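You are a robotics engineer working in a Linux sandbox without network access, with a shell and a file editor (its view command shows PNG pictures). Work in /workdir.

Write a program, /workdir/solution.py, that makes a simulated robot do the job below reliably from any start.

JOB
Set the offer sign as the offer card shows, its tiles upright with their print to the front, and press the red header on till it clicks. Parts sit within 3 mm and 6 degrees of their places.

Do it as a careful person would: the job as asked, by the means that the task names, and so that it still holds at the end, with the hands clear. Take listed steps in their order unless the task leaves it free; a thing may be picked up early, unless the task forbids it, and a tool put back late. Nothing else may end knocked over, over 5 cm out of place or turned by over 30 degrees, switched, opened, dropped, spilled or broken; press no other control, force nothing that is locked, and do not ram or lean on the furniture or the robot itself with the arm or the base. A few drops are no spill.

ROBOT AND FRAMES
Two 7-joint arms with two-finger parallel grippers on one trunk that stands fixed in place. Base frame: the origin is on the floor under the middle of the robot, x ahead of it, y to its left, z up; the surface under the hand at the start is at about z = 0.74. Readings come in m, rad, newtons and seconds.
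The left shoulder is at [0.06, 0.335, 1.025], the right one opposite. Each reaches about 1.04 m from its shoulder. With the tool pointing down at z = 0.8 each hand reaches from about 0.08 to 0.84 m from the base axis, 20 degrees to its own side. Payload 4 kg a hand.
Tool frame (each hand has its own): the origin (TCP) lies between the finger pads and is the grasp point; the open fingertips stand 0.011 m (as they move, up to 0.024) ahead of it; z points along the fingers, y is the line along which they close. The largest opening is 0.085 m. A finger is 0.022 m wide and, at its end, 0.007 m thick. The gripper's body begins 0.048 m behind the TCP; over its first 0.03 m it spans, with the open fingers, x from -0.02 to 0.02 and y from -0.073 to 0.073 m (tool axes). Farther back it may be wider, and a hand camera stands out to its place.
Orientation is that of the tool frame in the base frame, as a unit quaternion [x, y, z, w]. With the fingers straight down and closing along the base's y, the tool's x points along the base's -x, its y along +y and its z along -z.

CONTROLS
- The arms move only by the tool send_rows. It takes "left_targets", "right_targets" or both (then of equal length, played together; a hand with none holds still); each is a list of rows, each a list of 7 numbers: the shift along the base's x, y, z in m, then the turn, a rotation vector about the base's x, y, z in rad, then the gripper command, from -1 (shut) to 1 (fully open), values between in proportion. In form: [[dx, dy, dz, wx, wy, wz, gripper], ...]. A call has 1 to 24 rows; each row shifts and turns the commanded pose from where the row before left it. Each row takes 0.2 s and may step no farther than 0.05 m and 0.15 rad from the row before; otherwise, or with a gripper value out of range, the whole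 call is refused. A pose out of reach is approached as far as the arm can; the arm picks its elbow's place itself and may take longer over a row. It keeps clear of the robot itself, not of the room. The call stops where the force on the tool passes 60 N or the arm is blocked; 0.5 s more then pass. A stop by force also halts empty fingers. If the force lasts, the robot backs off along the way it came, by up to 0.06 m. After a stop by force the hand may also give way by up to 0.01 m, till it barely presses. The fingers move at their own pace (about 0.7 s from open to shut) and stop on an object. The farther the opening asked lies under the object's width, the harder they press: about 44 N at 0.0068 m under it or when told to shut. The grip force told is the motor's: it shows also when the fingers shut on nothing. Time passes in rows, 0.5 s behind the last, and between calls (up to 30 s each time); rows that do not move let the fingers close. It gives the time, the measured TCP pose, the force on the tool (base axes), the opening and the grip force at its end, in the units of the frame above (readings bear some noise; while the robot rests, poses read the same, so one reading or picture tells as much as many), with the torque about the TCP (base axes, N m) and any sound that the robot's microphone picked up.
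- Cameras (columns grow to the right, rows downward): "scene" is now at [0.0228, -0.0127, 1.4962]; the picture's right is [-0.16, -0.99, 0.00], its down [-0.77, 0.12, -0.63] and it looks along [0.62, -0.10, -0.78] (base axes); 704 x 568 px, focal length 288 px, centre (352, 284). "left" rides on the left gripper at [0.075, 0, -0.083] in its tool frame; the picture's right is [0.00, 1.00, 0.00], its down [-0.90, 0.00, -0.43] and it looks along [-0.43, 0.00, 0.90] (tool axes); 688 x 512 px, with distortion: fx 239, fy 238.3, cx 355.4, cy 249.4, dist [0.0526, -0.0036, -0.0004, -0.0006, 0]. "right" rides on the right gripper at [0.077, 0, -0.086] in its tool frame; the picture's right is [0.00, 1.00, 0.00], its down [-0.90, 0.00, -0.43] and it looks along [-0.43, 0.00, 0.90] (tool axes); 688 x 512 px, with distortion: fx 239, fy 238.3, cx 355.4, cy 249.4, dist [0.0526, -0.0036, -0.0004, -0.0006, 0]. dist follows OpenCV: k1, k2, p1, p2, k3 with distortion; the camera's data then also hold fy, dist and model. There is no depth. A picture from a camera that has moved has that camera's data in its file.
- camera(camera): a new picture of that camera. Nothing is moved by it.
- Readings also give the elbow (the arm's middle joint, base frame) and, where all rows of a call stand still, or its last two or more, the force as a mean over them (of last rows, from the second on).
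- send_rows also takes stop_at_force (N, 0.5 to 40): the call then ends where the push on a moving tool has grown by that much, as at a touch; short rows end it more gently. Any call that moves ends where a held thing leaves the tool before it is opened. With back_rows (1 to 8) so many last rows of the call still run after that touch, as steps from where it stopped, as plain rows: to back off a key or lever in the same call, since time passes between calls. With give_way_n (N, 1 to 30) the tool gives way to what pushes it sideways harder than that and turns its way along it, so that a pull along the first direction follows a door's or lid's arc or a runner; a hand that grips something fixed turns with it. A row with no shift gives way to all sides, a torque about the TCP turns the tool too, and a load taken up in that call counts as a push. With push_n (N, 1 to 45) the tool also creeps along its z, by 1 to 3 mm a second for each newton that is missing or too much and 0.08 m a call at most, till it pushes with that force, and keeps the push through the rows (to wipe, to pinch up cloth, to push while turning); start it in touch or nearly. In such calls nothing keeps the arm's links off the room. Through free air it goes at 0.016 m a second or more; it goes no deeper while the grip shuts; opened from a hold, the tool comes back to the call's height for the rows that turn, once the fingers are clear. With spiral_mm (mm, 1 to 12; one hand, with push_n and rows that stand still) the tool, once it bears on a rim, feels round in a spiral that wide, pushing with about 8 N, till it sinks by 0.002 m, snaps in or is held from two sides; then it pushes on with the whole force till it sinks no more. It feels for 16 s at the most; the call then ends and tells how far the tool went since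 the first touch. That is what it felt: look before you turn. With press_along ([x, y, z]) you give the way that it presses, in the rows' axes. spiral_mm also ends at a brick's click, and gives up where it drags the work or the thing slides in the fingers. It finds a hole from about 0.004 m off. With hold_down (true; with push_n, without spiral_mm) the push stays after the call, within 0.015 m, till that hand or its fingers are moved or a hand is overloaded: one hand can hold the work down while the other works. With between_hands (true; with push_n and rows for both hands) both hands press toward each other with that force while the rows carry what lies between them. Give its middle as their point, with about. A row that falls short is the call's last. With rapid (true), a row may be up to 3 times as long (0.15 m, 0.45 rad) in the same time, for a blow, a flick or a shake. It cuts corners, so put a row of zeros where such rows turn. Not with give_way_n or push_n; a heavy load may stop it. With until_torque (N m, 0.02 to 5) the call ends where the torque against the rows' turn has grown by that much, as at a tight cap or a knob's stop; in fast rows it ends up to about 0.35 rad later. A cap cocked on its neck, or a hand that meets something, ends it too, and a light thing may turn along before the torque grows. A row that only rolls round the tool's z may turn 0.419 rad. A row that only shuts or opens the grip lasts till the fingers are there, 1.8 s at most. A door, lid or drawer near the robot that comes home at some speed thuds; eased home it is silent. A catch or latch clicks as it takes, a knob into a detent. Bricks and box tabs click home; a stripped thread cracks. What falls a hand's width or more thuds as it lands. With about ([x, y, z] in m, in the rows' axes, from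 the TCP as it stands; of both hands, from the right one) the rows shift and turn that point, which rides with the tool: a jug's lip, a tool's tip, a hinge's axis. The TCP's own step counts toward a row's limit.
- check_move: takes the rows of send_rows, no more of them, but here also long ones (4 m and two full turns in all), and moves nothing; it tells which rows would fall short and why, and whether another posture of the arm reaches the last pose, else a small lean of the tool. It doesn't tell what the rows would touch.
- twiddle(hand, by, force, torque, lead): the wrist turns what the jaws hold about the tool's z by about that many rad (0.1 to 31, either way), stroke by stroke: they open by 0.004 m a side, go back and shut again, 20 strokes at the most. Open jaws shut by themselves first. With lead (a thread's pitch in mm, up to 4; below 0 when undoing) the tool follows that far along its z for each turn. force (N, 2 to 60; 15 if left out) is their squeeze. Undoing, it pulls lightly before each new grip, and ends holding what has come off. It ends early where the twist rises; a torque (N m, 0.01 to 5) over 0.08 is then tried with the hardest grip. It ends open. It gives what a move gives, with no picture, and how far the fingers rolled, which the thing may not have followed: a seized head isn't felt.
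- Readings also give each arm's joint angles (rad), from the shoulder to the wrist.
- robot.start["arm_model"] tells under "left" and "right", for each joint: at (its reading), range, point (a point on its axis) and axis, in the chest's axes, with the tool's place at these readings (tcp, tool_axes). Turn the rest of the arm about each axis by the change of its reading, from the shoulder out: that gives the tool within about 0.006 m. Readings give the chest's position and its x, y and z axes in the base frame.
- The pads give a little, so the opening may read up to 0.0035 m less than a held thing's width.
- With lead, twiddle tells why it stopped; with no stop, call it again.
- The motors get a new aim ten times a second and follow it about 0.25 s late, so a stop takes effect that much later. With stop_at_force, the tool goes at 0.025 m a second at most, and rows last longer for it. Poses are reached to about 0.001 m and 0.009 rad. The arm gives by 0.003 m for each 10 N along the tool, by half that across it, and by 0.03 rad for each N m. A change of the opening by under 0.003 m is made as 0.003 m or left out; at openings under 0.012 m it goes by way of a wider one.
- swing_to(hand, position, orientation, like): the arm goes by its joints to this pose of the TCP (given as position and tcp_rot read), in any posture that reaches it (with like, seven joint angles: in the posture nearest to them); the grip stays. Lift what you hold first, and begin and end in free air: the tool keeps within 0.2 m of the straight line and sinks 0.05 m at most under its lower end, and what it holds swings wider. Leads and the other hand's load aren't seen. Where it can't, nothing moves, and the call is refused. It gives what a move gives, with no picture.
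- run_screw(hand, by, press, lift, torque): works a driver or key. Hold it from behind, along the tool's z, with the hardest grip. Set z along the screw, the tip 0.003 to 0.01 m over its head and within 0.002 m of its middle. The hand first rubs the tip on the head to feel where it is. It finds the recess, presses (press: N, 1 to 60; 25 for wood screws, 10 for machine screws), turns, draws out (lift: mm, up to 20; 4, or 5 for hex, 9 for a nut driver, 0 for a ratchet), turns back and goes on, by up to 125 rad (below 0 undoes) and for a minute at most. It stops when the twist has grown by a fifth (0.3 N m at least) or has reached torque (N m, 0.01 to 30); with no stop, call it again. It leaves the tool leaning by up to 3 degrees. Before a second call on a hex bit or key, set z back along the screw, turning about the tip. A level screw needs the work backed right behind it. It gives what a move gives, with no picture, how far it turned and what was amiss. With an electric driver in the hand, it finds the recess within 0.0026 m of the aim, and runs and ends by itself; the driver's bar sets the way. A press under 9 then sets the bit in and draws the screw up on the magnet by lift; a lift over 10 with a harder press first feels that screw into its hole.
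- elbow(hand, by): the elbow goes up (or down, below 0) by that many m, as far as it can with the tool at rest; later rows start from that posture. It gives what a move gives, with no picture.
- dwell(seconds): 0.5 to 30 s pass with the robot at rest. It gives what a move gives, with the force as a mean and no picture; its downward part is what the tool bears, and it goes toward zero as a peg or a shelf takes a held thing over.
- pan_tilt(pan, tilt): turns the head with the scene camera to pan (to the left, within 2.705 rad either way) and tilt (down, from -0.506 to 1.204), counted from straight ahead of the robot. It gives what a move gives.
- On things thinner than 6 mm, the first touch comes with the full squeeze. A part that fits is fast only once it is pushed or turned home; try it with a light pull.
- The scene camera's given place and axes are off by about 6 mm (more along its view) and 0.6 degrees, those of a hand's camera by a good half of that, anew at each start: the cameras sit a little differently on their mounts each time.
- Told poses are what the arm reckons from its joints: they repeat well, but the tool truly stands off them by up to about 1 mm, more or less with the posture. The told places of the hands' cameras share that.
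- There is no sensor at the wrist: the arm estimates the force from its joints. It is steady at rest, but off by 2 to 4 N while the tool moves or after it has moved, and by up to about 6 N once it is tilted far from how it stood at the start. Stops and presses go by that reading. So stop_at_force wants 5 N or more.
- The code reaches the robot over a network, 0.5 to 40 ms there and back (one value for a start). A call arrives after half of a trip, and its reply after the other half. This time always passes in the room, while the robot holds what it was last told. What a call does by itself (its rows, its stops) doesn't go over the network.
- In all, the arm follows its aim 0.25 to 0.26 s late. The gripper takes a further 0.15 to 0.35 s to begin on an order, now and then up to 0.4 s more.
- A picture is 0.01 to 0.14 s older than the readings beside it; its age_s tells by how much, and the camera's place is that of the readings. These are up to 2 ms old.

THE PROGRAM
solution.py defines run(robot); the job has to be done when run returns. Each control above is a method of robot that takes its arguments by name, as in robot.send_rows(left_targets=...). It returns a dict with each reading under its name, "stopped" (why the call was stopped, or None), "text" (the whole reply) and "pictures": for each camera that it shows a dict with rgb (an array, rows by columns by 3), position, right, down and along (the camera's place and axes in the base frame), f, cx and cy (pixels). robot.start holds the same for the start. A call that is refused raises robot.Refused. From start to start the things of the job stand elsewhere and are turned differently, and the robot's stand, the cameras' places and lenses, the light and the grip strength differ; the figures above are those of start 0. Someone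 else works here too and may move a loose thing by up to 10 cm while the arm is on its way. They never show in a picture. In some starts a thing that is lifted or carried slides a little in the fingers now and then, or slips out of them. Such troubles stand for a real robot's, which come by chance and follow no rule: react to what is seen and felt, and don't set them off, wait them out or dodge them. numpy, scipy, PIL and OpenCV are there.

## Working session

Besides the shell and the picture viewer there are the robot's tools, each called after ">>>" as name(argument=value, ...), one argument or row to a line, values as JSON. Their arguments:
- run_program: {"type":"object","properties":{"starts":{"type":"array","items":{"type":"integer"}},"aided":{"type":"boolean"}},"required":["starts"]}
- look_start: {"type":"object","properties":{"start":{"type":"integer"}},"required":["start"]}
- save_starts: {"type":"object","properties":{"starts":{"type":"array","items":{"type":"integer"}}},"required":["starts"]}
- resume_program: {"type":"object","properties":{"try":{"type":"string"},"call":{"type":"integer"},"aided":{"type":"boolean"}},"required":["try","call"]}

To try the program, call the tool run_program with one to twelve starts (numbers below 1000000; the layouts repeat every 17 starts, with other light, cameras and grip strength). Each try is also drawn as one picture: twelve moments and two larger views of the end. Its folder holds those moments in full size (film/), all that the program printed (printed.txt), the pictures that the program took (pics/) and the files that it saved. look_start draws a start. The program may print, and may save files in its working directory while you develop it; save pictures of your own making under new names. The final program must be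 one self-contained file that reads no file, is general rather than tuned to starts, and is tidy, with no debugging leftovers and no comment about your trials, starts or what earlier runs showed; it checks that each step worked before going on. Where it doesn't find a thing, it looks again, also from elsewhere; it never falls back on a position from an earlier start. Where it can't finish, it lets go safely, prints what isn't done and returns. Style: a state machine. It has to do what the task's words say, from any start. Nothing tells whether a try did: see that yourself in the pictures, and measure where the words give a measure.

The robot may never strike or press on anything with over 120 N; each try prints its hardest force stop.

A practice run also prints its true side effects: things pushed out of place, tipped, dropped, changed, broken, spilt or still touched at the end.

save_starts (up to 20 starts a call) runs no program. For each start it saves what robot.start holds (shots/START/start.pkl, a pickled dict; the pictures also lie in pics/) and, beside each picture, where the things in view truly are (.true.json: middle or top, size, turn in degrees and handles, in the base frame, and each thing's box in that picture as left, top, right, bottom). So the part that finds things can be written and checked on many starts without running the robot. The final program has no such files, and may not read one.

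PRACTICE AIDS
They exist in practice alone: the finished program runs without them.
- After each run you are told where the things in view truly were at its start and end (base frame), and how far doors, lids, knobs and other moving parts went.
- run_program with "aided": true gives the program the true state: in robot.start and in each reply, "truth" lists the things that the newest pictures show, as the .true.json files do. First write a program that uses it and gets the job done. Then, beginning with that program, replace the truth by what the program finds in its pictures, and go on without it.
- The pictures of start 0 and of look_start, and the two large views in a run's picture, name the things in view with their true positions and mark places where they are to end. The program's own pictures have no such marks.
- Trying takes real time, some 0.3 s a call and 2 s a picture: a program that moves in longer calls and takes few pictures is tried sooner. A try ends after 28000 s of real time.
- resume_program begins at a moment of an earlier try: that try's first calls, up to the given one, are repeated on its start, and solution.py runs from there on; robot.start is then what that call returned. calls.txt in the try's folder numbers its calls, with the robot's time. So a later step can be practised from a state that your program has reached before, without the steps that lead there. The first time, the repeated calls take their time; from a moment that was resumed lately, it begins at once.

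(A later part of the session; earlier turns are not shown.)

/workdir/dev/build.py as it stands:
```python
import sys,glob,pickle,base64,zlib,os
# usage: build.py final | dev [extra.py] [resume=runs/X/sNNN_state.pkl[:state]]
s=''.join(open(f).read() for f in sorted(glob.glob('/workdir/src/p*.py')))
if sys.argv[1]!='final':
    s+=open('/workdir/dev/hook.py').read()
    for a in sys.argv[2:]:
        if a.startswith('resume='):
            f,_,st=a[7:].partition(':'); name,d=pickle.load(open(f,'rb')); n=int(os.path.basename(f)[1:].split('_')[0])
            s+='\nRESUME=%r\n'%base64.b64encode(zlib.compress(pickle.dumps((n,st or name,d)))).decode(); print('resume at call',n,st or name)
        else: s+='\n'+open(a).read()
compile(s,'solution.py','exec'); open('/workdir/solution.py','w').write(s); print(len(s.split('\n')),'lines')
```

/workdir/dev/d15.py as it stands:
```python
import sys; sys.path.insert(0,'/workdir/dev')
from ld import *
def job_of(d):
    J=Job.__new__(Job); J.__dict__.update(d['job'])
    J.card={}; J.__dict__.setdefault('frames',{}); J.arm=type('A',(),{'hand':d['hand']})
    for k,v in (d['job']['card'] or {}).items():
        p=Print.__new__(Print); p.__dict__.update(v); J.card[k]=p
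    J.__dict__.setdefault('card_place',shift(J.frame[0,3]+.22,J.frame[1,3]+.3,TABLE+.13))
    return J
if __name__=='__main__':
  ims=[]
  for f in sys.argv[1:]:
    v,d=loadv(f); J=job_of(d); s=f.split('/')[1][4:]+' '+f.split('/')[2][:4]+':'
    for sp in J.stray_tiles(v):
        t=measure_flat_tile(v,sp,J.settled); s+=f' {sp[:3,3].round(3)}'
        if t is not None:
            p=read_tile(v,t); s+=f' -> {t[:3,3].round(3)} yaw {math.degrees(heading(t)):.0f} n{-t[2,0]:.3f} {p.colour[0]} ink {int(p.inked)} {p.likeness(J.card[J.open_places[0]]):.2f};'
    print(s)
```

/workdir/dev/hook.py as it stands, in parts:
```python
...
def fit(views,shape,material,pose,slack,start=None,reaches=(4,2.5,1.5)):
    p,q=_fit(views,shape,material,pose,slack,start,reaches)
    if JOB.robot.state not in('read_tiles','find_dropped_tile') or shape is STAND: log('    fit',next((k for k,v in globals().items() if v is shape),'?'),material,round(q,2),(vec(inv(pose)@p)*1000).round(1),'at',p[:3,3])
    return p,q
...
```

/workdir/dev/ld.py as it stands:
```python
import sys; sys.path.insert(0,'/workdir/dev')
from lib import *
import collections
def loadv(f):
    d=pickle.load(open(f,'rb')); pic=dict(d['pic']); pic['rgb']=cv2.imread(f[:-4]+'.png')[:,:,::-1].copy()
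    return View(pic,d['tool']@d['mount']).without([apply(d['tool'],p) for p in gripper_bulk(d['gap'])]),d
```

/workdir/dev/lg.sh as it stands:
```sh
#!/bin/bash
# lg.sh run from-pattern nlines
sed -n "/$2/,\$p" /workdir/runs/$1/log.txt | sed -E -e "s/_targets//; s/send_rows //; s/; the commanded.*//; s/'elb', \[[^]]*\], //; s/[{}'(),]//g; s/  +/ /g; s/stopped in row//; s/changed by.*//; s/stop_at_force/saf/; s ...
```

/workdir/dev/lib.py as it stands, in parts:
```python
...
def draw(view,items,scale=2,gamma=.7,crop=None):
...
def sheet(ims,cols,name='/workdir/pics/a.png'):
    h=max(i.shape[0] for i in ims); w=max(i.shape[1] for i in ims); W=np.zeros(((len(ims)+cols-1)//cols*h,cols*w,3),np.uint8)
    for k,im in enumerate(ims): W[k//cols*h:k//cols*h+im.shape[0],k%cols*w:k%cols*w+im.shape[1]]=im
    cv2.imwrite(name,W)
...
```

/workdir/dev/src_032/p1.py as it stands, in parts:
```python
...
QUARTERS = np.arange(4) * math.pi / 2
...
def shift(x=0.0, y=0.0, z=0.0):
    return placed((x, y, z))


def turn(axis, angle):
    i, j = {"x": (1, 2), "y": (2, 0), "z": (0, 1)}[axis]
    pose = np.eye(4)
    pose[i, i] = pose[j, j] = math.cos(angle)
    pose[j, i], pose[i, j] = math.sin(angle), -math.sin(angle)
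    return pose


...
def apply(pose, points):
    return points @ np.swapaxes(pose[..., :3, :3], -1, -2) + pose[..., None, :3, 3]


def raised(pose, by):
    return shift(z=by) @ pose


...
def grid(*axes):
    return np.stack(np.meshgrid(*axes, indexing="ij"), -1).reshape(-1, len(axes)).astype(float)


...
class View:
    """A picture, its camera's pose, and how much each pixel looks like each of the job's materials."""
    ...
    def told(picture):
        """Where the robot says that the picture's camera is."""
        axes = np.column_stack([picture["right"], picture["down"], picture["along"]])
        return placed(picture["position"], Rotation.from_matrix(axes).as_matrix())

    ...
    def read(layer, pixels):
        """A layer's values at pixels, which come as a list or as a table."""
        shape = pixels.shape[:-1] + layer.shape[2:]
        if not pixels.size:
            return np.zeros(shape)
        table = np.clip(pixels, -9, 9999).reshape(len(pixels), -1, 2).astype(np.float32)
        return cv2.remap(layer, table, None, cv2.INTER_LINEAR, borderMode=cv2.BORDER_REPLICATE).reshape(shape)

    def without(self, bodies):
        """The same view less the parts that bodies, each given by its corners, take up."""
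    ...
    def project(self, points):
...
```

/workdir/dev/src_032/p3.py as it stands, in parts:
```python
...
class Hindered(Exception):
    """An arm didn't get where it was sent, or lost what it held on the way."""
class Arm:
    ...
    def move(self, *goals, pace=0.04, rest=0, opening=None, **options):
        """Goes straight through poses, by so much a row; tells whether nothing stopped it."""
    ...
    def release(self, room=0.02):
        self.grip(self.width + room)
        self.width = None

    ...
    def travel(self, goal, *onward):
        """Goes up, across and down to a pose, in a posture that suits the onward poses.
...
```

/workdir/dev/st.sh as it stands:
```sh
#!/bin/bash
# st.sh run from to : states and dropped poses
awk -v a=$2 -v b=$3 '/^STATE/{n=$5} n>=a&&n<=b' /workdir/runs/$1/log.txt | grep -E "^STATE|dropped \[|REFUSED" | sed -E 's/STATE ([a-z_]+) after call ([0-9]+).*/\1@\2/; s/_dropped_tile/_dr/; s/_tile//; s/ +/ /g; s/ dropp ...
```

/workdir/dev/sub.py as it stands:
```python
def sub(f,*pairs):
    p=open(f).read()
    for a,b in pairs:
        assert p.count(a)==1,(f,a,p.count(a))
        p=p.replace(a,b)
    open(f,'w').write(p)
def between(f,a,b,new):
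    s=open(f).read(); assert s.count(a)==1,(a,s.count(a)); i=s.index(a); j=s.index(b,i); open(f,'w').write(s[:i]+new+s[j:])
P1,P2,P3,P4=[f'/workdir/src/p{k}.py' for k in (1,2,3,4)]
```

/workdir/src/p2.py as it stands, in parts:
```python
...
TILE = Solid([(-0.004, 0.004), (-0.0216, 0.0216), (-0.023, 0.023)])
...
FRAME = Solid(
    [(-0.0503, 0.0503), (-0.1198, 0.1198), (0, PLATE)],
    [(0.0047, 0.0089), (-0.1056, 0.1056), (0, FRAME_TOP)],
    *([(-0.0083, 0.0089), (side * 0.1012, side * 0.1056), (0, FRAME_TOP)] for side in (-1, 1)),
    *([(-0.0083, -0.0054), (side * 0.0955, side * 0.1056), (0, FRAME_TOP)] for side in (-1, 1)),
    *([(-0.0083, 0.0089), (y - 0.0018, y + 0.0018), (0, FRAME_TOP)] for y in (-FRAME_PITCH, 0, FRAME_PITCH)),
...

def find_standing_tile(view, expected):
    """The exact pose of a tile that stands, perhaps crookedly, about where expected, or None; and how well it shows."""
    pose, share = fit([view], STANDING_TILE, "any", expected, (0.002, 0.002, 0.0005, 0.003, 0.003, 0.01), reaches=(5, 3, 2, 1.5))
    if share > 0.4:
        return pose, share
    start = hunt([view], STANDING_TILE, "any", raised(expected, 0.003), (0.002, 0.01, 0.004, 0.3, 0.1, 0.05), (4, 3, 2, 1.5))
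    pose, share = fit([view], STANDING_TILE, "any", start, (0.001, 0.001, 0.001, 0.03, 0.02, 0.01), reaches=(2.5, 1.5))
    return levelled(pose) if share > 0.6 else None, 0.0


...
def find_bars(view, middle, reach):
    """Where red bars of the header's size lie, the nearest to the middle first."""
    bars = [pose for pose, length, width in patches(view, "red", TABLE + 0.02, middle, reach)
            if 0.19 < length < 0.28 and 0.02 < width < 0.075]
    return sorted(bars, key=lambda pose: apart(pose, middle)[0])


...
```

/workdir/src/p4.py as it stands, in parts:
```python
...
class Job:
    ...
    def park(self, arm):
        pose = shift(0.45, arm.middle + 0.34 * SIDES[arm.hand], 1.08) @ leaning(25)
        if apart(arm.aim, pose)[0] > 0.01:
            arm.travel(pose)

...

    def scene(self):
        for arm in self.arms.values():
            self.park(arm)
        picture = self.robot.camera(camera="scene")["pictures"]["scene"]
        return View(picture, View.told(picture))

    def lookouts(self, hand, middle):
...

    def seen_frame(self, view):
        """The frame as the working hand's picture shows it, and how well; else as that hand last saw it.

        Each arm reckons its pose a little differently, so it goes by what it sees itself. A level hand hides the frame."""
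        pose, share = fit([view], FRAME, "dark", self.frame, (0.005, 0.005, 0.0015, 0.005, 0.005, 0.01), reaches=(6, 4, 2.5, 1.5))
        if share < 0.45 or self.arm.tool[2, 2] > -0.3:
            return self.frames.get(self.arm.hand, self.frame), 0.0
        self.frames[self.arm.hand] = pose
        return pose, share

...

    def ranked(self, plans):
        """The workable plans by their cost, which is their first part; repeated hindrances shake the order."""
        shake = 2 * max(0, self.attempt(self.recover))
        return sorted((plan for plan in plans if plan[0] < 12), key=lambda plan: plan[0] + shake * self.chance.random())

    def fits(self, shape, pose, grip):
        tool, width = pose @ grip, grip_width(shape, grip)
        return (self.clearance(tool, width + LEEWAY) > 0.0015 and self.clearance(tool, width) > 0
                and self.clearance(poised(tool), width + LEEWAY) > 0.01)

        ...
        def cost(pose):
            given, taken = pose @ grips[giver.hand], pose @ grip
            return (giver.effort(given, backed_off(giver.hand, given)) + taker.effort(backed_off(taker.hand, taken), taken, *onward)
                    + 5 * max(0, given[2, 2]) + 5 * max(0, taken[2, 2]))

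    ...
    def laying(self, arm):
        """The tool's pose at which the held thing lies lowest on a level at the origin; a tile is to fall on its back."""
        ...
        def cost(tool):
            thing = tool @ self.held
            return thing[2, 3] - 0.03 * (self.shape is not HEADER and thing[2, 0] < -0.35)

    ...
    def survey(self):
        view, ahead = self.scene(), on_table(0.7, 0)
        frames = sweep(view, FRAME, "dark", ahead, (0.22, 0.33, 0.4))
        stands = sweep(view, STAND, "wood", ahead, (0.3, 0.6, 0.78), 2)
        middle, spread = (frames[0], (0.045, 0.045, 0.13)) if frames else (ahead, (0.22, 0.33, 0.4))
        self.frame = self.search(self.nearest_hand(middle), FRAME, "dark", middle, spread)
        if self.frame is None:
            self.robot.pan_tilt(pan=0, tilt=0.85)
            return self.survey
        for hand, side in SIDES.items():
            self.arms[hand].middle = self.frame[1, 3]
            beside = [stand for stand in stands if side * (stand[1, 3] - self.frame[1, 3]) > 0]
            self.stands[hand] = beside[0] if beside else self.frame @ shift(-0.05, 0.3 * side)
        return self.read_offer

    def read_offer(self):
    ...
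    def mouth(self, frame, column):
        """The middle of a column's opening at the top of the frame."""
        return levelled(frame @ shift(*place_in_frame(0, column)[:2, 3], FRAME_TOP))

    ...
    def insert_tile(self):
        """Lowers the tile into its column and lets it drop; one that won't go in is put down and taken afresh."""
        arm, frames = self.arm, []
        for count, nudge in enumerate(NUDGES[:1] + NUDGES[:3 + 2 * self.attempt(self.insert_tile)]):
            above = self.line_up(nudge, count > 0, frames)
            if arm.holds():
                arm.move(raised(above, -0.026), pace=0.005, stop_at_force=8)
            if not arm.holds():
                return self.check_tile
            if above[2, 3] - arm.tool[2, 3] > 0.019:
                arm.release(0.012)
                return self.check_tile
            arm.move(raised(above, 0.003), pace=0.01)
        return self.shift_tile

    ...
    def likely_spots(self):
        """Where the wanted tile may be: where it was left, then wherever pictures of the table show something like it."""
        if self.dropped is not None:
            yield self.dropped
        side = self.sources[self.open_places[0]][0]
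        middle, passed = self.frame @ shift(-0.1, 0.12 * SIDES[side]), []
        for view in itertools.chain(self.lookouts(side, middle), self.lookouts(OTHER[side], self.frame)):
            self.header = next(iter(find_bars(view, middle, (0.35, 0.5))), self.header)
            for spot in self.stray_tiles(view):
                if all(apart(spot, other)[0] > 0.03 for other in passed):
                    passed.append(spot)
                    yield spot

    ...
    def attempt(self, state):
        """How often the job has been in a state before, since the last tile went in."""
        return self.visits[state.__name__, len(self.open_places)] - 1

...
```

```bash
cd /workdir && dev/lg.sh 033_start41 "#7[0-9] look v07._pick" 75; sed -n '/def put_down/,/states: finding/p' src/p4.py
```

```text
 #73 look v073_pick_tile_r
 fit STAND wood 0.77 [ 0.4 0.4 -0.2 1. -1.4 1.2] at [ 0.6489 -0.3053 0.7398]
 fit STANDING_TILE any 1.0 [ 0.1 0. -0.1 0. 0.7 -1.2] at [ 0.649 -0.3052 0.7689]
 #74 right: 6 saf: 10 t 160.0 r [0.6459 -0.3077 0.7943] F [1.5 -0.9 -1.2] gap 0.0628 [-0.4 0.4 1.0] 
 #75 look v075_pick_tile_r
 fit STANDING_TILE any 0.7 [-0.2 -0.3 -0.3 0.3 0.5 -1.4] at [ 0.649 -0.3055 0.7687]
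 #76 right: 1 t 162.1 r [0.646 -0.3079 0.7949] F [1.5 -1.2 -1.1] gap 0.044 [-0.4 0.4 1.0] 
 #77 right: 4 t 163.4 r [0.6461 -0.3069 0.8205] F [0.1 -1.1 0.3] gap 0.044 [-0.4 0.5 1.0] 
STATE carry_tile after call 77 t 163.4 open 10
 #78 right: 6 t 165.3 r [0.616 -0.3074 0.9908] F [-0.3 -0.5 -1.0] gap 0.044 [-0.3 0.9 0.8] 
 #79 right: 9 t 167.8 r [0.6162 -0.0355 0.9797] F [-0.6 -0.4 -1.2] gap 0.044 [-0.0 0.9 -0.5] 
 #80 right: 4 t 169.3 r [0.7161 -0.0357 0.9793] F [-2.0 -2.1 0.5] gap 0.044 [-0.1 1.1 -0.4] 
STATE insert_tile after call 80 t 169.3 open 10
 #81 look v081_insert_tile_r
 fit MARKED_TILE any 0.76 [-0.5 0. -0.7 0.1 -0.3 -0.5] at [ 0.7194 -0.0357 0.9523]
 fit TILE any 0.68 [-0.3 0.1 -0.4 0.2 5.2 -0.2] at [ 0.7196 -0.0356 0.9526]
 fit FRAME dark 0.76 [ 0. 0.7 -1.2 -4.1 -5. 3.9] at [ 0.7209 -0.0094 0.7388]
 #82 right: 1 t 170.2 r [0.7156 -0.0346 0.97] F [-1.5 -1.7 0.3] gap 0.044 [-0.1 1.0 -0.4] 
 #83 look v083_insert_tile_r
 fit MARKED_TILE any 0.73 [-0.3 -0.1 -0.6 -0.1 0.1 -0.3] at [ 0.719 -0.0346 0.9428]
 fit TILE any 0.7 [-0.1 -0. -0.2 -0. 4.3 -0.1] at [ 0.7192 -0.0345 0.9432]
 fit FRAME dark 0.8 [-0.2 1.3 -2.5 -4.7 -6.1 5.8] at [ 0.7207 -0.0087 0.7375]
 #84 right: 1 t 171.1 r [0.7158 -0.0332 0.9693] F [0.1 -0.8 -2.8] gap 0.044 [-0.1 1.0 -0.4] 
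 #85 right: 6 saf: 8 t 172.4 r [0.7161 -0.0345 0.9634] F [0.1 -0.5 0.1] gap 0.044 [-0.1 1.0 -0.4]  4  the force on the tool 
 #86 right: 1 t 173.1 r [0.715 -0.0325 0.9716] F [0.5 -1.6 -1.4] gap 0.044 [-0.1 1.0 -0.4] 
 #87 look v087_insert_tile_r
 fit MARKED_TILE any 0.71 [-0.1 -0.1 -0.4 0.1 -3.3 0.2] at [ 0.7187 -0.0324 0.9445]
 fit MARKED_TILE any 0.71 [-0.2 -0.1 -0.7 0.1 -4.3 0.2] at [ 0.7186 -0.0324 0.9442]
 fit TILE any 0.68 [-0. -0. -0.1 -0.1 -1.3 -0.2] at [ 0.7188 -0.0324 0.9447]
 fit FRAME dark 0.77 [ 0.1 1.6 -2.5 -3.5 -6. 5.6] at [ 0.721 -0.0084 0.7375]
 #88 right: 1 t 174.3 r [0.7148 -0.0324 0.9693] F [-1.0 -0.9 -0.2] gap 0.044 [-0.1 1.0 -0.4] 
 #89 right: 6 saf: 8 t 175.7 r [0.7156 -0.0321 0.965] F [-0.6 -2.6 -0.7] gap 0.044 [-0.1 1.0 -0.4]  4  the force on the tool 
 #90 right: 1 t 176.4 r [0.7147 -0.0344 0.9709] F [1.1 -0.7 -1.3] gap 0.044 [-0.1 1.0 -0.4] 
 #91 look v091_insert_tile_r
 fit MARKED_TILE any 0.76 [-0.2 -0.1 -0.5 0. -4.3 -0.4] at [ 0.718 -0.0344 0.9435]
 fit MARKED_TILE any 0.76 [-0.3 -0.1 -0.9 0.1 -5.4 -0.3] at [ 0.7179 -0.0344 0.9431]
 fit TILE any 0.71 [-0. 0. -0.1 0.1 -0.2 0. ] at [ 0.7182 -0.0343 0.9438]
 fit FRAME dark 0.8 [-0.2 2. -2.8 -3.9 -5.3 5.8] at [ 0.7207 -0.0081 0.7372]
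 #92 right: 1 t 177.5 r [0.717 -0.0334 0.9685] F [-1.4 -0.8 -1.4] gap 0.044 [-0.1 1.0 -0.4] 
 #93 right: 6 saf: 8 t 178.9 r [0.717 -0.0348 0.9629] F [-0.2 -3.5 -1.2] gap 0.044 [-0.1 1.0 -0.4]  4  the force on the tool 
 #94 right: 1 t 179.6 r [0.7161 -0.0315 0.971] F [-1.1 -1.2 -2.3] gap 0.044 [-0.1 1.0 -0.4] 
 #95 look v095_insert_tile_r
 fit MARKED_TILE any 0.75 [-0.2 -0.1 -0.5 -0.1 -3.5 -0.4] at [ 0.7193 -0.0315 0.9435]
 fit MARKED_TILE any 0.75 [-0.3 -0.1 -0.8 -0.1 -4.2 -0.4] at [ 0.7192 -0.0315 0.9432]
 fit TILE any 0.7 [-0.1 -0.1 -0.2 -0.2 0.3 -0.2] at [ 0.7194 -0.0315 0.9438]
 fit FRAME dark 0.76 [-0.4 1.2 -2.8 -5.1 -4.4 6.6] at [ 0.7205 -0.0088 0.7372]
 #96 right: 1 t 180.6 r [0.7136 -0.0316 0.9702] F [-1.4 -0.7 -0.4] gap 0.044 [-0.1 1.0 -0.4] 
 #97 right: 6 saf: 8 t 182.1 r [0.714 -0.0314 0.9646] F [0.1 -0.7 1.0] gap 0.044 [-0.1 1.0 -0.4]  5  the force on the tool 
 #98 right: 1 t 182.8 r [0.7138 -0.0338 0.972] F [-0.3 1.1 0.2] gap 0.044 [-0.1 1.0 -0.4] 
STATE shift_tile after call 98 t 182.8 open 10
 #99 right: 2 t 184.0 r [0.7143 -0.0332 0.9896] F [-1.4 -1.5 -1.6] gap 0.044 [-0.1 1.1 -0.4] 
 #100 swing_to t 188.8 r [0.5415 -0.0332 0.9901] F [1.0 -1.7 0.8] gap 0.044 [-0.9 1.1 -1.3] 
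 #101 right: 6 t 190.5 r [0.5436 -0.0322 0.8008] F [1.8 0.3 15.2] gap 0.044 [-1.1 0.7 -0.8] 
STATE recover after call 101 t 190.5 open 10
 #102 right: 6 t 192.4 r [0.5405 -0.0333 0.9817] F [0.1 -2.8 -2.0] gap 0.044 [-0.9 1.0 -1.2] 
STATE recover after call 102 t 192.4 open 10
 #103 right: 2 t 193.6 r [0.5404 -0.0332 0.9889] F [-1.1 -0.9 -0.4] gap 0.044 [-0.9 1.1 -1.3] 
 #104 swing_to t 194.2 r [0.5418 -0.0334 0.9905] F [1.6 -2.1 -1.1] gap 0.044 [-0.9 1.1 -1.3] 
 #105 right: 6 t 196.0 r [0.544 -0.0319 0.8008] F [2.8 -0.2 14.9] gap 0.044 [-1.1 0.7 -0.8] 
STATE recover after call 105 t 196.0 open 10
 #106 right: 6 t 197.9 r [0.5412 -0.0333 0.9812] F [-1.5 0.2 -0.3] gap 0.044 [-0.9 1.0 -1.2] 
STATE recover after call 106 t 197.9 open 10
 #107 right: 2 t 199.0 r [0.5407 -0.0332 0.9904] F [1.3 -0.2 -1.1] gap 0.044 [-0.9 1.1 -1.3] 
 #108 swing_to t 199.7 r [0.5406 -0.0332 0.9899] F [1.5 0.0 -1.0] gap 0.044 [-0.9 1.1 -1.3] 
 #109 right: 6 t 201.4 r [0.5439 -0.0321 0.8008] F [2.2 -1.2 16.0] gap 0.044 [-1.1 0.7 -0.8] 
STATE recover after call 109 t 201.4 open 10
 #110 right: 6 t 203.4 r [0.5404 -0.0329 0.9813] F [-0.1 -3.1 1.1] gap 0.044 [-0.9 1.0 -1.2] 
STATE recover after call 110 t 203.4 open 10
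 #111 right: 2 t 204.5 r [0.5404 -0.0334 0.9899] F [0.8 -1.6 -1.1] gap 0.044 [-0.9 1.1 -1.3] 
 #112 swing_to t 205.2 r [0.5404 -0.0334 0.9898] F [0.6 -1.5 -1.0] gap 0.044 [-0.9 1.1 -1.3] 
 #113 right: 6 t 206.9 r [0.5444 -0.0326 0.8009] F [1.6 0.3 15.0] gap 0.044 [-1.1 0.7 -0.8] 
STATE recover after call 113 t 206.9 open 10
 #114 right: 6 t 208.9 r [0.5408 -0.0337 0.9817] F [0.3 -0.5 -0.3] gap 0.044 [-0.9 1.0 -1.2] 
STATE recover after call 114 t 208.9 open 10
 #115 right: 2 t 210.0 r [0.5404 -0.0337 0.9897] F [0.9 -1.4 -1.1] gap 0.044 [-0.9 1.1 -1.3] 
    def put_down(self, arm):
        """Sets what an arm holds down where the table is free."""
        if not arm.holds():
            return

        def cost(tool):
            return (20 * self.crowding(self.shape, tool @ self.held) + arm.effort(lifted(tool), tool)
                    + 20 * (self.room(apply(tool, hand_points(arm.width + 0.02))) < 0.01))

        laid = self.laying(arm)
        tool = min((self.frame @ shift(x, y) @ turn("z", yaw) @ laid
                    for x, y, yaw in grid((-0.18, -0.25, -0.32), (-0.16, -0.08, 0, 0.08, 0.16), QUARTERS)), key=cost)
        arm.travel(raised(tool, 0.025), tool)
        arm.move(raised(tool, -0.005), pace=0.004, stop_at_force=7)
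        arm.release()
        self.dropped = None if self.shape is HEADER else tool @ self.held
        arm.move(poised(raised(arm.aim, 0.01)))

    # ------------------------------------------------------------ states: finding and reading
```

```bash
cd /workdir && grep -h -A3 -E "look v0[0-9][0-9]_insert" runs/022_start41/log.txt | grep -E "look|fit" | cut -c1-130 | head -24; grep -E "fit \? black" runs/033_start41/log.txt | cut -c1-100; cat > dev/d43.py <<'E'
import sys; sys.path.insert(0,'/workdir/dev')
from d15 import *
ims=[]
for a in sys.argv[1:]:
    v,d=loadv(glob.glob('runs/'+a+'_*.pkl')[0]); J=job_of(d); J.arm.tool=d['tool']; F,s=J.seen_frame(v); print(a,s,F[:3,3].round(4),J.frame[:3,3].round(4))
    im=draw(v,[(FRAME,F),(TILE,d['tool']@J.held)],2,.6); x,y=np.clip((v.project((F@shift(z=.15))[None,:3,3])[0]*2).astype(int),[310,250],[1376-310,1024-250]); ims.append(im[y-250:y+250,x-310:x+310].copy())
sheet(ims,2)
E
python3 dev/d43.py 033_start41/v081 033_start41/v087
```

```text
  #41 look v041_insert_tile_r
    fit FRAME dark 0.85 [ 0.8  0.7  0.8  2.9 -1.8  0.2] at [ 0.7209 -0.0096  0.7408]
    fit TILE any 0.78 [-0.1  0.  -0.5  0.1 -3.2 -0.5] at [0.7195 0.0663 0.9536]
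  #43 look v043_insert_tile_r
    fit FRAME dark 0.89 [ 0.8 -0.1  1.2  2.3 -2.4 -1.1] at [ 0.7208 -0.0103  0.7412]
    fit TILE any 0.78 [-0.   0.  -0.3  0.2 -3.3  0.1] at [0.7205 0.0655 0.9439]
  #61 look v061_insert_tile_l
    fit FRAME dark 0.85 [ 0.5  0.1  0.6  1.9 -4.9  1.6] at [ 0.7206 -0.0101  0.7406]
    fit TILE any 0.6 [ 0.   0.1 -0.3  0.1  6.8 -0.4] at [0.7196 0.0156 0.9534]
    fit TILE any 0.59 [-0.1  0.1 -0.8  0.   5.1 -0.5] at [0.7194 0.0156 0.9528]
  #63 look v063_insert_tile_l
    fit FRAME dark 0.85 [ 0.3  0.5  0.4  2.2 -3.9  0.1] at [ 0.7204 -0.0097  0.7404]
    fit TILE any 0.59 [-0.   0.1 -0.1  0.   0.5 -0.6] at [0.7196 0.0155 0.9452]
    fit TILE any 0.59 [-0.1  0.  -0.2  0.  -0.1 -0.6] at [0.7195 0.0155 0.945 ]
  #80 look v080_insert_tile_r
    fit FRAME dark 0.84 [ 0.7 -0.1  0.6 -1.6 -5.   2.8] at [ 0.7208 -0.0103  0.7406]
    fit TILE any 0.47 [-0.4  0.1  0.   0.5 -7.2  0.2] at [ 0.719  -0.0349  0.9542]
    fit TILE any 0.47 [ -0.4   0.    1.8   0.9 -23.4   0.2] at [ 0.719  -0.0349  0.956 ]
  #82 look v082_insert_tile_r
    fit FRAME dark 0.8 [ 0.8  0.2  0.7  1.1 -5.2  0.5] at [ 0.7209 -0.01    0.7407]
    fit TILE any 0.5 [ -0.6   0.    1.    0.4 -16.8   0.1] at [ 0.7189 -0.0348  0.9454]
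    fit TILE any 0.51 [ -0.4   0.    2.2   0.5 -19.3  -0.3] at [ 0.719  -0.0348  0.9466]
    fit ? black 0.87 [-2.1  2.  -2.5  2.2 -4.7 -0.4] at [-0.0021  0.002  -0.0025]
    fit ? black 0.91 [ 3.2 -1.9  1.8  1.3 -2.1 -0.2] at [ 0.0032 -0.0019  0.0018]
033_start41/v081 0.7630331753554502 [ 0.7209 -0.0094  0.7388] [ 0.7209 -0.01    0.74  ]
033_start41/v087 0.7668161434977578 [ 0.721  -0.0084  0.7375] [ 0.7209 -0.01    0.74  ]
```

View /workdir/pics/a.png

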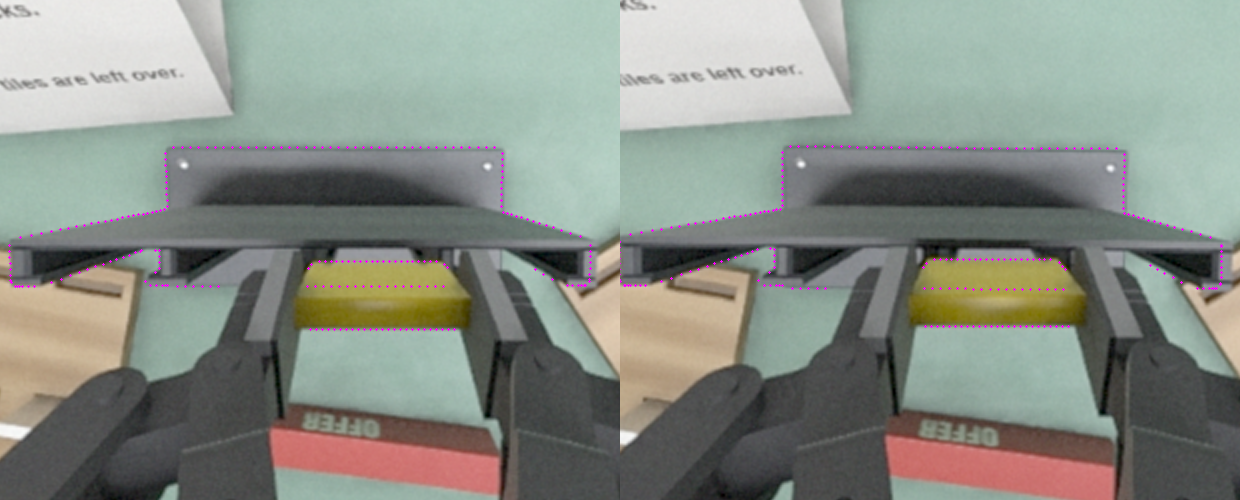

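```bash
cd /workdir && cat > dev/d46.py <<'E'
import sys; sys.path.insert(0,'/workdir/dev')
from d15 import *
from multiprocessing import Pool
S=(0.005, 0.005, 0.0015, 0.005, 0.005, 0.01)
def work(f):
    d=pickle.load(open(f,'rb'))
    if d['tool'][2,2]>-.3: return None
    v,d=loadv(f); J=job_of(d); t=d['tool']@J.held; w=v.without([apply(t,1.25*TILE.corners[0])]); out=[]
    for vv,sl,re in ((v,S,(6,4,2.5,1.5)),(w,S,(6,4,2.5,1.5)),(w,S,(4,2.5,1.5)),(w,(0.002,0.002,0.001,0.002,0.002,0.005),(6,4,2.5,1.5))):
        F,s=fit([vv],FRAME,'dark',J.frame,sl,reaches=re); out.append(np.r_[(J.mouth(F,J.open_places[0][1])-J.mouth(J.frame,J.open_places[0][1]))[:3,3]*1000,s])
    return f[5:16]+d['hand'][0],f,np.array(out)
if __name__=='__main__':
    cv2.setNumThreads(1); fs=sorted(glob.glob('runs/03[23]_*/v*insert_tile*.pkl')+glob.glob('runs/022_*/v*insert_tile*.pkl'))
    with Pool(2) as p: R=[r for r in p.map(work,fs,4) if r]
    G=collections.defaultdict(list)
    for k,f,o in R: G[k].append(o)
    E=np.array([o[:,:3]-np.median(G[k],0)[:,:3] for k,f,o in R]); print(len(E))
    for i in range(4): print(i,'rms',E[:,i].std(0).round(2),'p99',np.percentile(abs(E[:,i]),99,0).round(2),'max',abs(E[:,i]).max(0).round(2),'share',np.percentile([o[i,3] for _,_,o in R],[1,10,50]).round(2))
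    for (k,f,o),e in zip(R,E):
        if abs(e[1,:2]).max()>1.0 or '033_start41' in f: print(f[5:21],k[-1],o[:,:3].round(1).tolist(),o[:,3].round(2))
E
time python3 dev/d46.py
```

```text
345
0 rms [0.31 0.51 0.69] p99 [1.03 1.88 3.15] max [1.36 2.67 4.26] share [0.74 0.78 0.83]
1 rms [0.31 0.51 0.69] p99 [1.   1.88 3.15] max [1.36 2.68 4.26] share [0.8  0.85 0.91]
2 rms [0.31 0.42 0.59] p99 [0.99 1.18 3.04] max [1.36 1.39 3.63] share [0.8  0.86 0.91]
3 rms [0.32 0.33 0.54] p99 [0.96 1.11 2.82] max [1.25 1.49 3.45] share [0.8  0.85 0.91]
022_start38/v060 l [[-1.3, 0.1, -2.3], [-1.3, 0.1, -2.3], [-1.3, 0.1, -2.3], [-1.2, 0.1, -2.2]] [0.78 0.86 0.87 0.84]
022_start39/v237 r [[-0.4, 2.8, -2.9], [-0.4, 2.8, -2.9], [-0.5, 0.6, -0.4], [-0.5, 0.4, -0.4]] [0.77 0.84 0.89 0.89]
022_start40/v079 r [[0.9, -1.1, 0.5], [0.9, -1.1, 0.5], [0.9, -1.1, 0.5], [0.9, -1.1, 0.4]] [0.86 0.93 0.94 0.94]
022_start40/v081 r [[0.7, -1.1, 0.6], [0.7, -1.1, 0.6], [0.7, -1.1, 0.6], [0.7, -1.0, 0.6]] [0.86 0.93 0.93 0.94]
022_start40/v101 l [[1.2, 0.1, -1.4], [1.2, 0.1, -1.4], [1.1, 0.1, -1.3], [1.1, -0.4, -1.3]] [0.85 0.92 0.93 0.94]
022_start41/v080 r [[-0.0, 1.9, -1.7], [-0.0, 1.9, -1.7], [-0.1, 0.5, 0.1], [0.0, 0.7, -0.3]] [0.79 0.86 0.88 0.87]
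022_start41/v232 r [[-0.1, 1.8, -1.5], [-0.1, 1.8, -1.5], [-0.1, 0.4, 0.2], [-0.0, 0.2, 0.2]] [0.75 0.82 0.87 0.87]
022_start42/v042 r [[0.0, -1.0, -0.7], [0.0, -1.0, -0.7], [-0.0, -1.0, -0.7], [-0.1, -0.5, -0.8]] [0.8  0.87 0.87 0.88]
032_start38/v072 l [[-1.4, -0.0, -2.1], [-1.4, -0.0, -2.1], [-1.4, -0.0, -2.1], [-1.3, -0.1, -2.0]] [0.79 0.86 0.86 0.86]
032_start39/v292 r [[0.2, -1.5, 0.4], [0.2, -1.5, 0.4], [0.1, -1.6, 0.3], [-0.0, -1.0, 0.2]] [0.88 0.9  0.9  0.9 ]
032_start39/v675 r [[-0.5, 2.2, -2.5], [-0.5, 2.2, -2.5], [-0.5, 0.1, -0.1], [-0.4, 0.8, -1.2]] [0.75 0.82 0.9  0.81]
033_start40/v357 r [[2.2, -1.9, 1.1], [2.2, -1.9, 1.1], [2.2, -1.9, 1.1], [2.1, -1.7, 0.6]] [0.77 0.83 0.83 0.85]
033_start40/v359 r [[2.3, -0.6, 1.9], [2.3, -0.6, 1.9], [2.3, -0.6, 1.9], [2.2, -0.2, 1.8]] [0.82 0.84 0.84 0.84]
033_start40/v515 r [[1.0, 0.4, 0.6], [1.0, 0.4, 0.6], [1.0, 0.4, 0.6], [1.0, 0.4, 0.5]] [0.86 0.95 0.95 0.95]
033_start40/v517 r [[0.9, 0.5, 0.4], [0.9, 0.5, 0.4], [0.9, 0.5, 0.4], [0.9, 0.3, 0.3]] [0.89 0.96 0.96 0.96]
033_start40/v723 l [[0.8, -0.0, -1.3], [0.8, -0.0, -1.3], [0.8, -0.0, -1.3], [0.9, -0.2, -1.3]] [0.83 0.91 0.91 0.91]
033_start40/v725 l [[1.5, 0.0, -1.1], [1.5, 0.0, -1.1], [1.5, 0.0, -1.1], [1.4, -0.4, -1.2]] [0.84 0.91 0.91 0.91]
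033_start41/v041 r [[-0.0, 0.1, 1.9], [-0.0, 0.1, 1.9], [-0.0, 0.1, 1.9], [0.1, 0.2, 1.8]] [0.77 0.79 0.79 0.8 ]
033_start41/v043 r [[-0.4, -0.3, 1.0], [-0.4, -0.3, 1.0], [-0.4, -0.3, 1.0], [-0.3, -0.0, 0.9]] [0.78 0.8  0.8  0.8 ]
033_start41/v061 l [[-1.0, -0.7, 0.7], [-1.0, -0.7, 0.7], [-1.0, -0.7, 0.7], [-0.9, -0.6, 0.7]] [0.84 0.92 0.92 0.91]
033_start41/v063 l [[-1.2, -0.1, 0.4], [-1.2, -0.1, 0.4], [-1.2, -0.1, 0.4], [-1.1, -0.0, 0.5]] [0.84 0.91 0.91 0.91]
033_start41/v081 r [[-0.8, 1.4, -1.1], [-0.8, 1.4, -1.1], [-0.8, 0.2, 0.4], [-0.7, 0.9, -0.6]] [0.76 0.83 0.87 0.84]
033_start41/v083 r [[-1.1, 2.1, -2.4], [-1.1, 2.1, -2.4], [-1.2, -0.6, 0.7], [-1.0, 0.8, -0.9]] [0.8  0.86 0.87 0.85]
033_start41/v087 r [[-0.8, 2.2, -2.4], [-0.8, 2.2, -2.4], [-0.9, -0.1, 0.4], [-0.7, 1.0, -0.8]] [0.77 0.83 0.88 0.86]
033_start41/v091 r [[-0.9, 2.6, -2.7], [-0.9, 2.6, -2.7], [-1.0, 0.7, -0.4], [-0.9, 1.5, -1.4]] [0.8  0.87 0.87 0.86]
033_start41/v095 r [[-1.0, 2.1, -2.7], [-1.0, 2.1, -2.7], [-1.1, -0.4, 0.2], [-1.0, -0.5, 0.3]] [0.76 0.85 0.87 0.87]
real	0m57.357s
user	1m48.456s
sys	0m3.757s
```

```bash
cd /workdir && python3 - <<'E'
s=open('dev/d46.py').read()
a=s.index('    for vv,sl,re in'); b=s.index('    return f[5:16]')
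s=s[:a]+'''    for sl in (S,(0.003,0.003,0.001,0.003,0.003,0.006),(0.002,0.002,0.001,0.002,0.002,0.005),(0.002,0.002,0.0007,0.0015,0.002,0.003)):
        F,s=max((fit([v],FRAME,'dark',J.frame,sl,reaches=(6,4,2.5,1.5)[k:]) for k in (0,1,2)),key=lambda r:r[1]); out.append(np.r_[(J.mouth(F,J.open_places[0][1])-J.mouth(J.frame,J.open_places[0][1]))[:3,3]*1000,s])
'''+s[b:]
s=s.replace(" or '033_start41' in f","").replace('>1.0','>1.1')
open('dev/d46.py','w').write(s)
E
time python3 dev/d46.py
```

```text
345
0 rms [0.31 0.43 0.54] p99 [1.03 1.21 2.45] max [1.36 2.62 3.67] share [0.75 0.79 0.83]
1 rms [0.31 0.31 0.4 ] p99 [0.99 0.96 1.21] max [1.3  1.14 2.86] share [0.75 0.79 0.83]
2 rms [0.32 0.28 0.39] p99 [0.97 0.88 1.22] max [1.32 1.22 2.83] share [0.74 0.79 0.83]
3 rms [0.29 0.26 0.34] p99 [0.86 0.86 1.06] max [1.18 1.14 2.27] share [0.74 0.79 0.83]
022_start40/v081 r [[0.7, -1.1, 0.6], [0.7, -1.1, 0.6], [0.7, -1.0, 0.6], [0.7, -1.0, 0.6]] [0.86 0.87 0.88 0.88]
033_start40/v357 r [[2.2, -1.9, 1.1], [2.2, -1.2, 1.1], [2.2, -1.8, 0.5], [2.1, -1.7, 0.3]] [0.77 0.77 0.79 0.79]
033_start40/v359 r [[2.3, -0.6, 1.9], [2.2, -0.5, 1.8], [2.3, -0.2, 1.8], [2.0, -0.3, 1.5]] [0.83 0.83 0.84 0.83]
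033_start40/v515 r [[1.0, 0.4, 0.6], [1.0, 0.4, 0.5], [1.0, 0.4, 0.5], [1.0, 0.4, 0.5]] [0.86 0.86 0.86 0.86]
033_start40/v517 r [[0.9, 0.5, 0.4], [0.9, 0.4, 0.4], [0.9, 0.3, 0.3], [0.8, 0.3, 0.3]] [0.89 0.88 0.88 0.88]
real	1m44.744s
user	3m24.680s
sys	0m2.813s
```

```bash
cd /workdir && python3 - <<'E'
import sys; sys.path.insert(0,'dev')
from sub import *
sub(P4,('''        pose, share = fit([view], FRAME, "dark", self.frame, (0.005, 0.005, 0.0015, 0.005, 0.005, 0.01), reaches=(6, 4, 2.5, 1.5))
''','''        pose, share = find_frame(view, self.frame)
'''),
('''    def seen_frame(self, view):''','''    def spot_header(self, view):
        """Notes where a picture shows the header, which is to be kept clear of till its turn."""
        self.header = next(iter(find_bars(view, self.frame @ shift(-0.15), (0.35, 0.5))), self.header)

    def seen_frame(self, view):'''),
('''            self.header = next(iter(find_bars(view, middle, (0.35, 0.5))), self.header)
''','''            self.spot_header(view)
'''),
('''    def scene(self):
        for arm in self.arms.values():
            self.park(arm)
        picture = self.robot.camera(camera="scene")["pictures"]["scene"]
        return View(picture, View.told(picture))
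''','''    def glance(self):
        picture = self.robot.camera(camera="scene")["pictures"]["scene"]
        return View(picture, View.told(picture))

    def scene(self):
        """A picture of the whole table with the arms out of the way."""
        for arm in self.arms.values():
            self.park(arm)
        return self.glance()
'''),
('''            self.stands[hand] = beside[0] if beside else self.frame @ shift(-0.05, 0.3 * side)
''','''            self.stands[hand] = beside[0] if beside else self.frame @ shift(-0.05, 0.3 * side)
        self.spot_header(view)
'''),
('NUDGES[:3 + 2 * self.attempt(self.insert_tile)]','NUDGES[:5 + 2 * self.attempt(self.insert_tile)]'))
between(P4,'        laid = self.laying(arm)\n','        arm.release()\n        self.dropped = None','''        self.spot_header(self.glance())
        laid, spots = self.laying(arm), grid((-0.18, -0.25, -0.32), (-0.16, -0.08, 0, 0.08, 0.16), QUARTERS)
        tools = [self.frame @ shift(x, y) @ turn("z", yaw) @ laid for x, y, yaw in spots]
        tool = min(tools, key=lambda tool: cost(tool) + self.shake())
        arm.travel(raised(tool, 0.06), tool)
        arm.move(raised(tool, -0.005), pace=0.004, stop_at_force=7)
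        if arm.tool[2, 3] > tool[2, 3] + 0.015 and self.attempt(self.recover) < 4:
            raise Hindered("the place isn't free")
''')
between(P4,'    def ranked(self, plans):','    def fits(self','''    def shake(self):
        """A chance addition to a plan's cost, so that repeated hindrances bring other plans to the fore."""
        return 2 * max(0, self.attempt(self.recover)) * self.chance.random()

    def ranked(self, plans):
        """The workable plans by their cost, which is their first part."""
        return sorted((plan for plan in plans if plan[0] < 12), key=lambda plan: plan[0] + self.shake())

''')
sub(P2,('''def find_standing_tile(''','''def find_frame(view, expected):
    """The exact pose of the frame, and how well it shows; as its edges lie close together, it is sought from near and far."""
    slack, reaches = (0.003, 0.003, 0.001, 0.002, 0.0025, 0.005), (6, 4, 2.5, 1.5)
    return max((fit([view], FRAME, "dark", expected, slack, reaches=reaches[first:]) for first in range(3)), key=lambda seen: seen[1])


def find_standing_tile('''))
E
dev/lg.sh 033_start34 "STATE shift_tile after call 13" 14; dev/lg.sh 033_start34 "STATE pick_dropped_tile after call 31" 12;  dev/lg.sh 033_start40 "STATE drag_tile" 14; dev/lg.sh 033_start43 "STATE shift_tile after call 4[67]" 10; dev/st.sh 033_start34 100 520
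```

```text
STATE shift_tile after call 135 t 267.2 open 9
 #136 left: 5 t 268.9 l [0.5067 0.3374 0.9902] F [-1.1 -0.8 -2.9] gap 0.0461 [0.1 1.7 0.4] 
 #137 swing_to t 273.1 l [0.474 -0.1112 0.99] F [0.6 0.7 -2.4] gap 0.0461 [1.2 0.9 1.1] 
 #138 left: 6 t 274.8 l [0.4754 -0.1112 0.8166] F [0.6 2.9 13.8] gap 0.0461 [1.5 0.8 0.6] 
STATE recover after call 138 t 274.8 open 9
 #139 left: 6 t 276.8 l [0.4741 -0.111 0.9814] F [0.3 -0.7 -1.5] gap 0.0461 [1.2 0.9 1.1] 
STATE recover after call 139 t 276.8 open 9
 #140 left: 2 t 277.9 l [0.4738 -0.1114 0.9899] F [1.1 0.2 -2.1] gap 0.0461 [1.2 0.9 1.1] 
 #141 swing_to t 278.6 l [0.4739 -0.1112 0.9897] F [1.2 0.1 -2.1] gap 0.0461 [1.2 0.9 1.1] 
 #142 left: 6 t 280.4 l [0.4742 -0.1111 0.807] F [0.6 -0.4 -0.9] gap 0.0461 [1.5 0.8 0.6] 
 #143 left: 8 saf: 7 t 282.9 l [0.4747 -0.1112 0.7813] F [0.4 -0.5 -0.5] gap 0.0461 [1.6 0.8 0.5]  8  the force on the tool 
 #144 left: 1 t 284.0 l [0.4747 -0.1112 0.7813] F [1.0 -0.4 -2.0] gap 0.0661 [1.6 0.8 0.5] 
 #145 left: 2 t 284.9 l [0.4467 -0.111 0.8431] F [0.1 1.1 -1.1] gap 0.0661 [1.4 0.8 0.7] 
 #146 left: 6 t 286.6 l [0.4467 -0.1109 1.0497] F [1.8 0.2 -1.0] gap 0.0661 [1.1 1.1 1.3] 
STATE pick_dropped_tile after call 311 t 583.2 open 6
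 #312 right: 3 t 586.2 r [0.4079 -0.2365 1.0507] F [-0.5 -1.9 -1.6] gap 0.0628 [-0.3 1.2 0.1] 
 #313 swing_to t 591.2 r [0.4504 -0.4506 1.08] F [-2.6 0.9 -2.0] gap 0.0628 [-0.2 0.9 0.5] 
 #314 right: 2 t 592.1 r [0.4503 -0.4509 1.08] F [-2.6 0.6 -1.7] gap 0.0628 [-0.2 0.9 0.5] 
 #315 swing_to t 598.4 l [0.5025 -0.1111 1.0495] F [-2.1 -1.1 -2.7] gap 0.0619 [-0.0 1.8 -0.8] 
 #316 left: 7 t 600.3 l [0.5022 -0.1116 0.8289] F [-1.1 -2.1 -0.8] gap 0.0572 [0.0 1.1 -0.8] 
 #317 look v317_pick_dropped_tile_l
 fit MARKED_TILE any 0.71 [-0.5 1.3 1.1 -2.4 -2.5 0.2] at [ 0.4893 -0.1102 0.7445]
 #318 left: 8 saf: 10 t 603.3 l [0.5033 -0.1103 0.7853] F [-1.9 0.0 0.2] gap 0.0572 [0.0 1.1 -0.8]  7  the force on the tool 
 #319 left: 2 t 604.2 l [0.5027 -0.1097 0.85] F [-0.8 -0.7 -1.7] gap 0.0572 [0.0 1.2 -0.8] 
STATE drag_tile after call 319 t 604.2 open 6
 #320 left: 5 t 610.4 l [0.5035 -0.1099 0.9899] F [0.0 -0.9 -0.2] gap 0.0 [-0.0 1.5 -0.8] 
STATE drag_tile after call 68 t 146.2 open 12
 #69 left: 2 t 154.9 l [0.3985 0.0927 0.9898] F [0.8 0.6 -0.6] gap 0.0023 [0.3 0.8 -0.2] 
 #70 swing_to t 158.8 l [0.5758 0.0521 0.99] F [1.4 0.6 -0.4] gap 0.0 [-0.3 0.8 0.9] 
 #71 left: 5 t 160.3 l [0.5753 0.0519 0.8512] F [0.9 2.1 -0.5] gap 0.0 [-0.4 0.5 1.0] 
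 #72 left: 6 saf: 6 t 163.2 l [0.5827 0.0395 0.7941] F [2.0 1.5 1.9] gap 0.0 [-0.4 0.3 1.1] 
 #73 left: 7 saf: 6 t 165.4 l [0.5831 0.0393 0.7732] F [3.0 1.1 2.0] gap 0.0 [-0.4 0.3 1.1]  7  the force on the tool 
 #74 left: 24 push_n: 12 press_along: [0 0 -1] t 170.7 l [0.5304 0.1688 0.7737] F [2.4 -4.8 11.8] gap 0.0 [-0.4 0.2 1.3] 
 #75 left: 1 push_n: 12 press_along: [0 0 -1] t 171.4 l [0.5283 0.1743 0.7735] F [3.0 -4.4 12.2] gap 0.0 [-0.3 0.2 1.3] 
 #76 left: 3 t 172.5 l [0.5203 0.1869 0.8441] F [1.5 -0.6 0.4] gap 0.0 [-0.3 0.3 1.3] 
STATE find_dropped_tile after call 76 t 172.5 open 12
 #77 left: 6 t 174.4 l [0.5196 0.1867 1.0438] F [-0.1 -0.2 1.0] gap 0.0 [-0.3 0.9 1.1] 
 dropped [0.5256 0.1778 0.744 ] [ 0. -0. 1.] True True
STATE recover after call 77 t 174.4 open 12
 #78 left: 2 t 175.3 l [0.5205 0.187 1.0498] F [-0.1 -0.2 1.1] gap 0.0 [-0.3 1.0 1.1] 
STATE shift_tile after call 472 t 860.7 open 5
 #473 swing_to t 863.1 r [0.4054 -0.104 0.9638] F [-2.3 -2.5 -3.5] gap 0.0297 [-0.7 1.5 -0.7] stopped  the held thing left the tool
STATE recover after call 473 t 863.1 open 5
 #474 right: 3 t 864.4 r [0.4061 -0.1048 1.0506] F [-1.9 -3.2 -2.8] gap 0.0 [-0.7 1.6 -0.9] 
 #475 swing_to t 870.3 r [0.4495 -0.4488 1.0796] F [-0.8 -1.1 2.1] gap 0.0 [-0.1 0.9 0.5] 
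 #476 right: 2 t 871.2 r [0.4496 -0.4488 1.0797] F [-0.7 -0.9 2.2] gap 0.0 [-0.1 0.9 0.5] 
STATE check_tile after call 476 t 871.2 open 5
 #477 right: 11 t 873.9 r [0.5399 -0.1488 0.9898] F [0.5 -1.3 0.4] gap 0.0 [-0.2 0.5 -0.2] 
 #478 look v478_check_tile_r
 fit FRAME dark 1.0 [ 0.1 -0.4 -0.6 -0.9 0.3 1.9] at [ 0.7205 -0.1094 0.7394]
recover@100 check@103 pick@105 find_dr@109  
 [0.4917 0.3442 0.7608] [-0.9 0.45 0. ] True False pick_dr@127 shift@135 recover@138 recover@139 check@148 pick@150 find_dr@154  
 [ 0.4817 -0.1135 0.744 ] [ 0. -0. 1.] True True pick_dr@176 carry@186 insert@190 check@196 pick@200 carry@210 insert@213 check@219 pick@221 carry@230 insert@232 check@238 pick@240 carry@247 recover@249 check@252 pick@254 find_dr@257  
 [ 0.5024 -0.2795 0.744 ] [0. 0. 1.] True True pick_dr@278 shift@286 find_dr@292  
 [ 0.4882 -0.1115 0.744 ] [0. 0. 1.] True True pick_dr@311 drag@319 find_dr@326  
 [ 0.4754 -0.1118 0.744 ] [0. 0. 1.] True True pick_dr@344 carry@354 insert@358 check@364 pick@368 carry@378 recover@380 check@383 pick@385 carry@392 insert@394 check@400 pick@402 carry@412 recover@414 check@417 pick@419 find_dr@422  
 [ 0.6411 -0.1782 0.7693] [-0.95 -0.31 -0. ] False False pick_dr@447 shift@455  #457  REF  #457  REF find_dr@463  
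 [ 0.4891 -0.1134 0.744 ] [-0. 0. 1.] True True pick_dr@479 drag@485 find_dr@492  
 [ 0.4782 -0.1121 0.744 ] [0. 0. 1.] True True pick_dr@508 carry@516 insert@520 
```

```bash
cd /workdir && python3 dev/build.py dev dev/x4.py
```

```text
1806 lines
```

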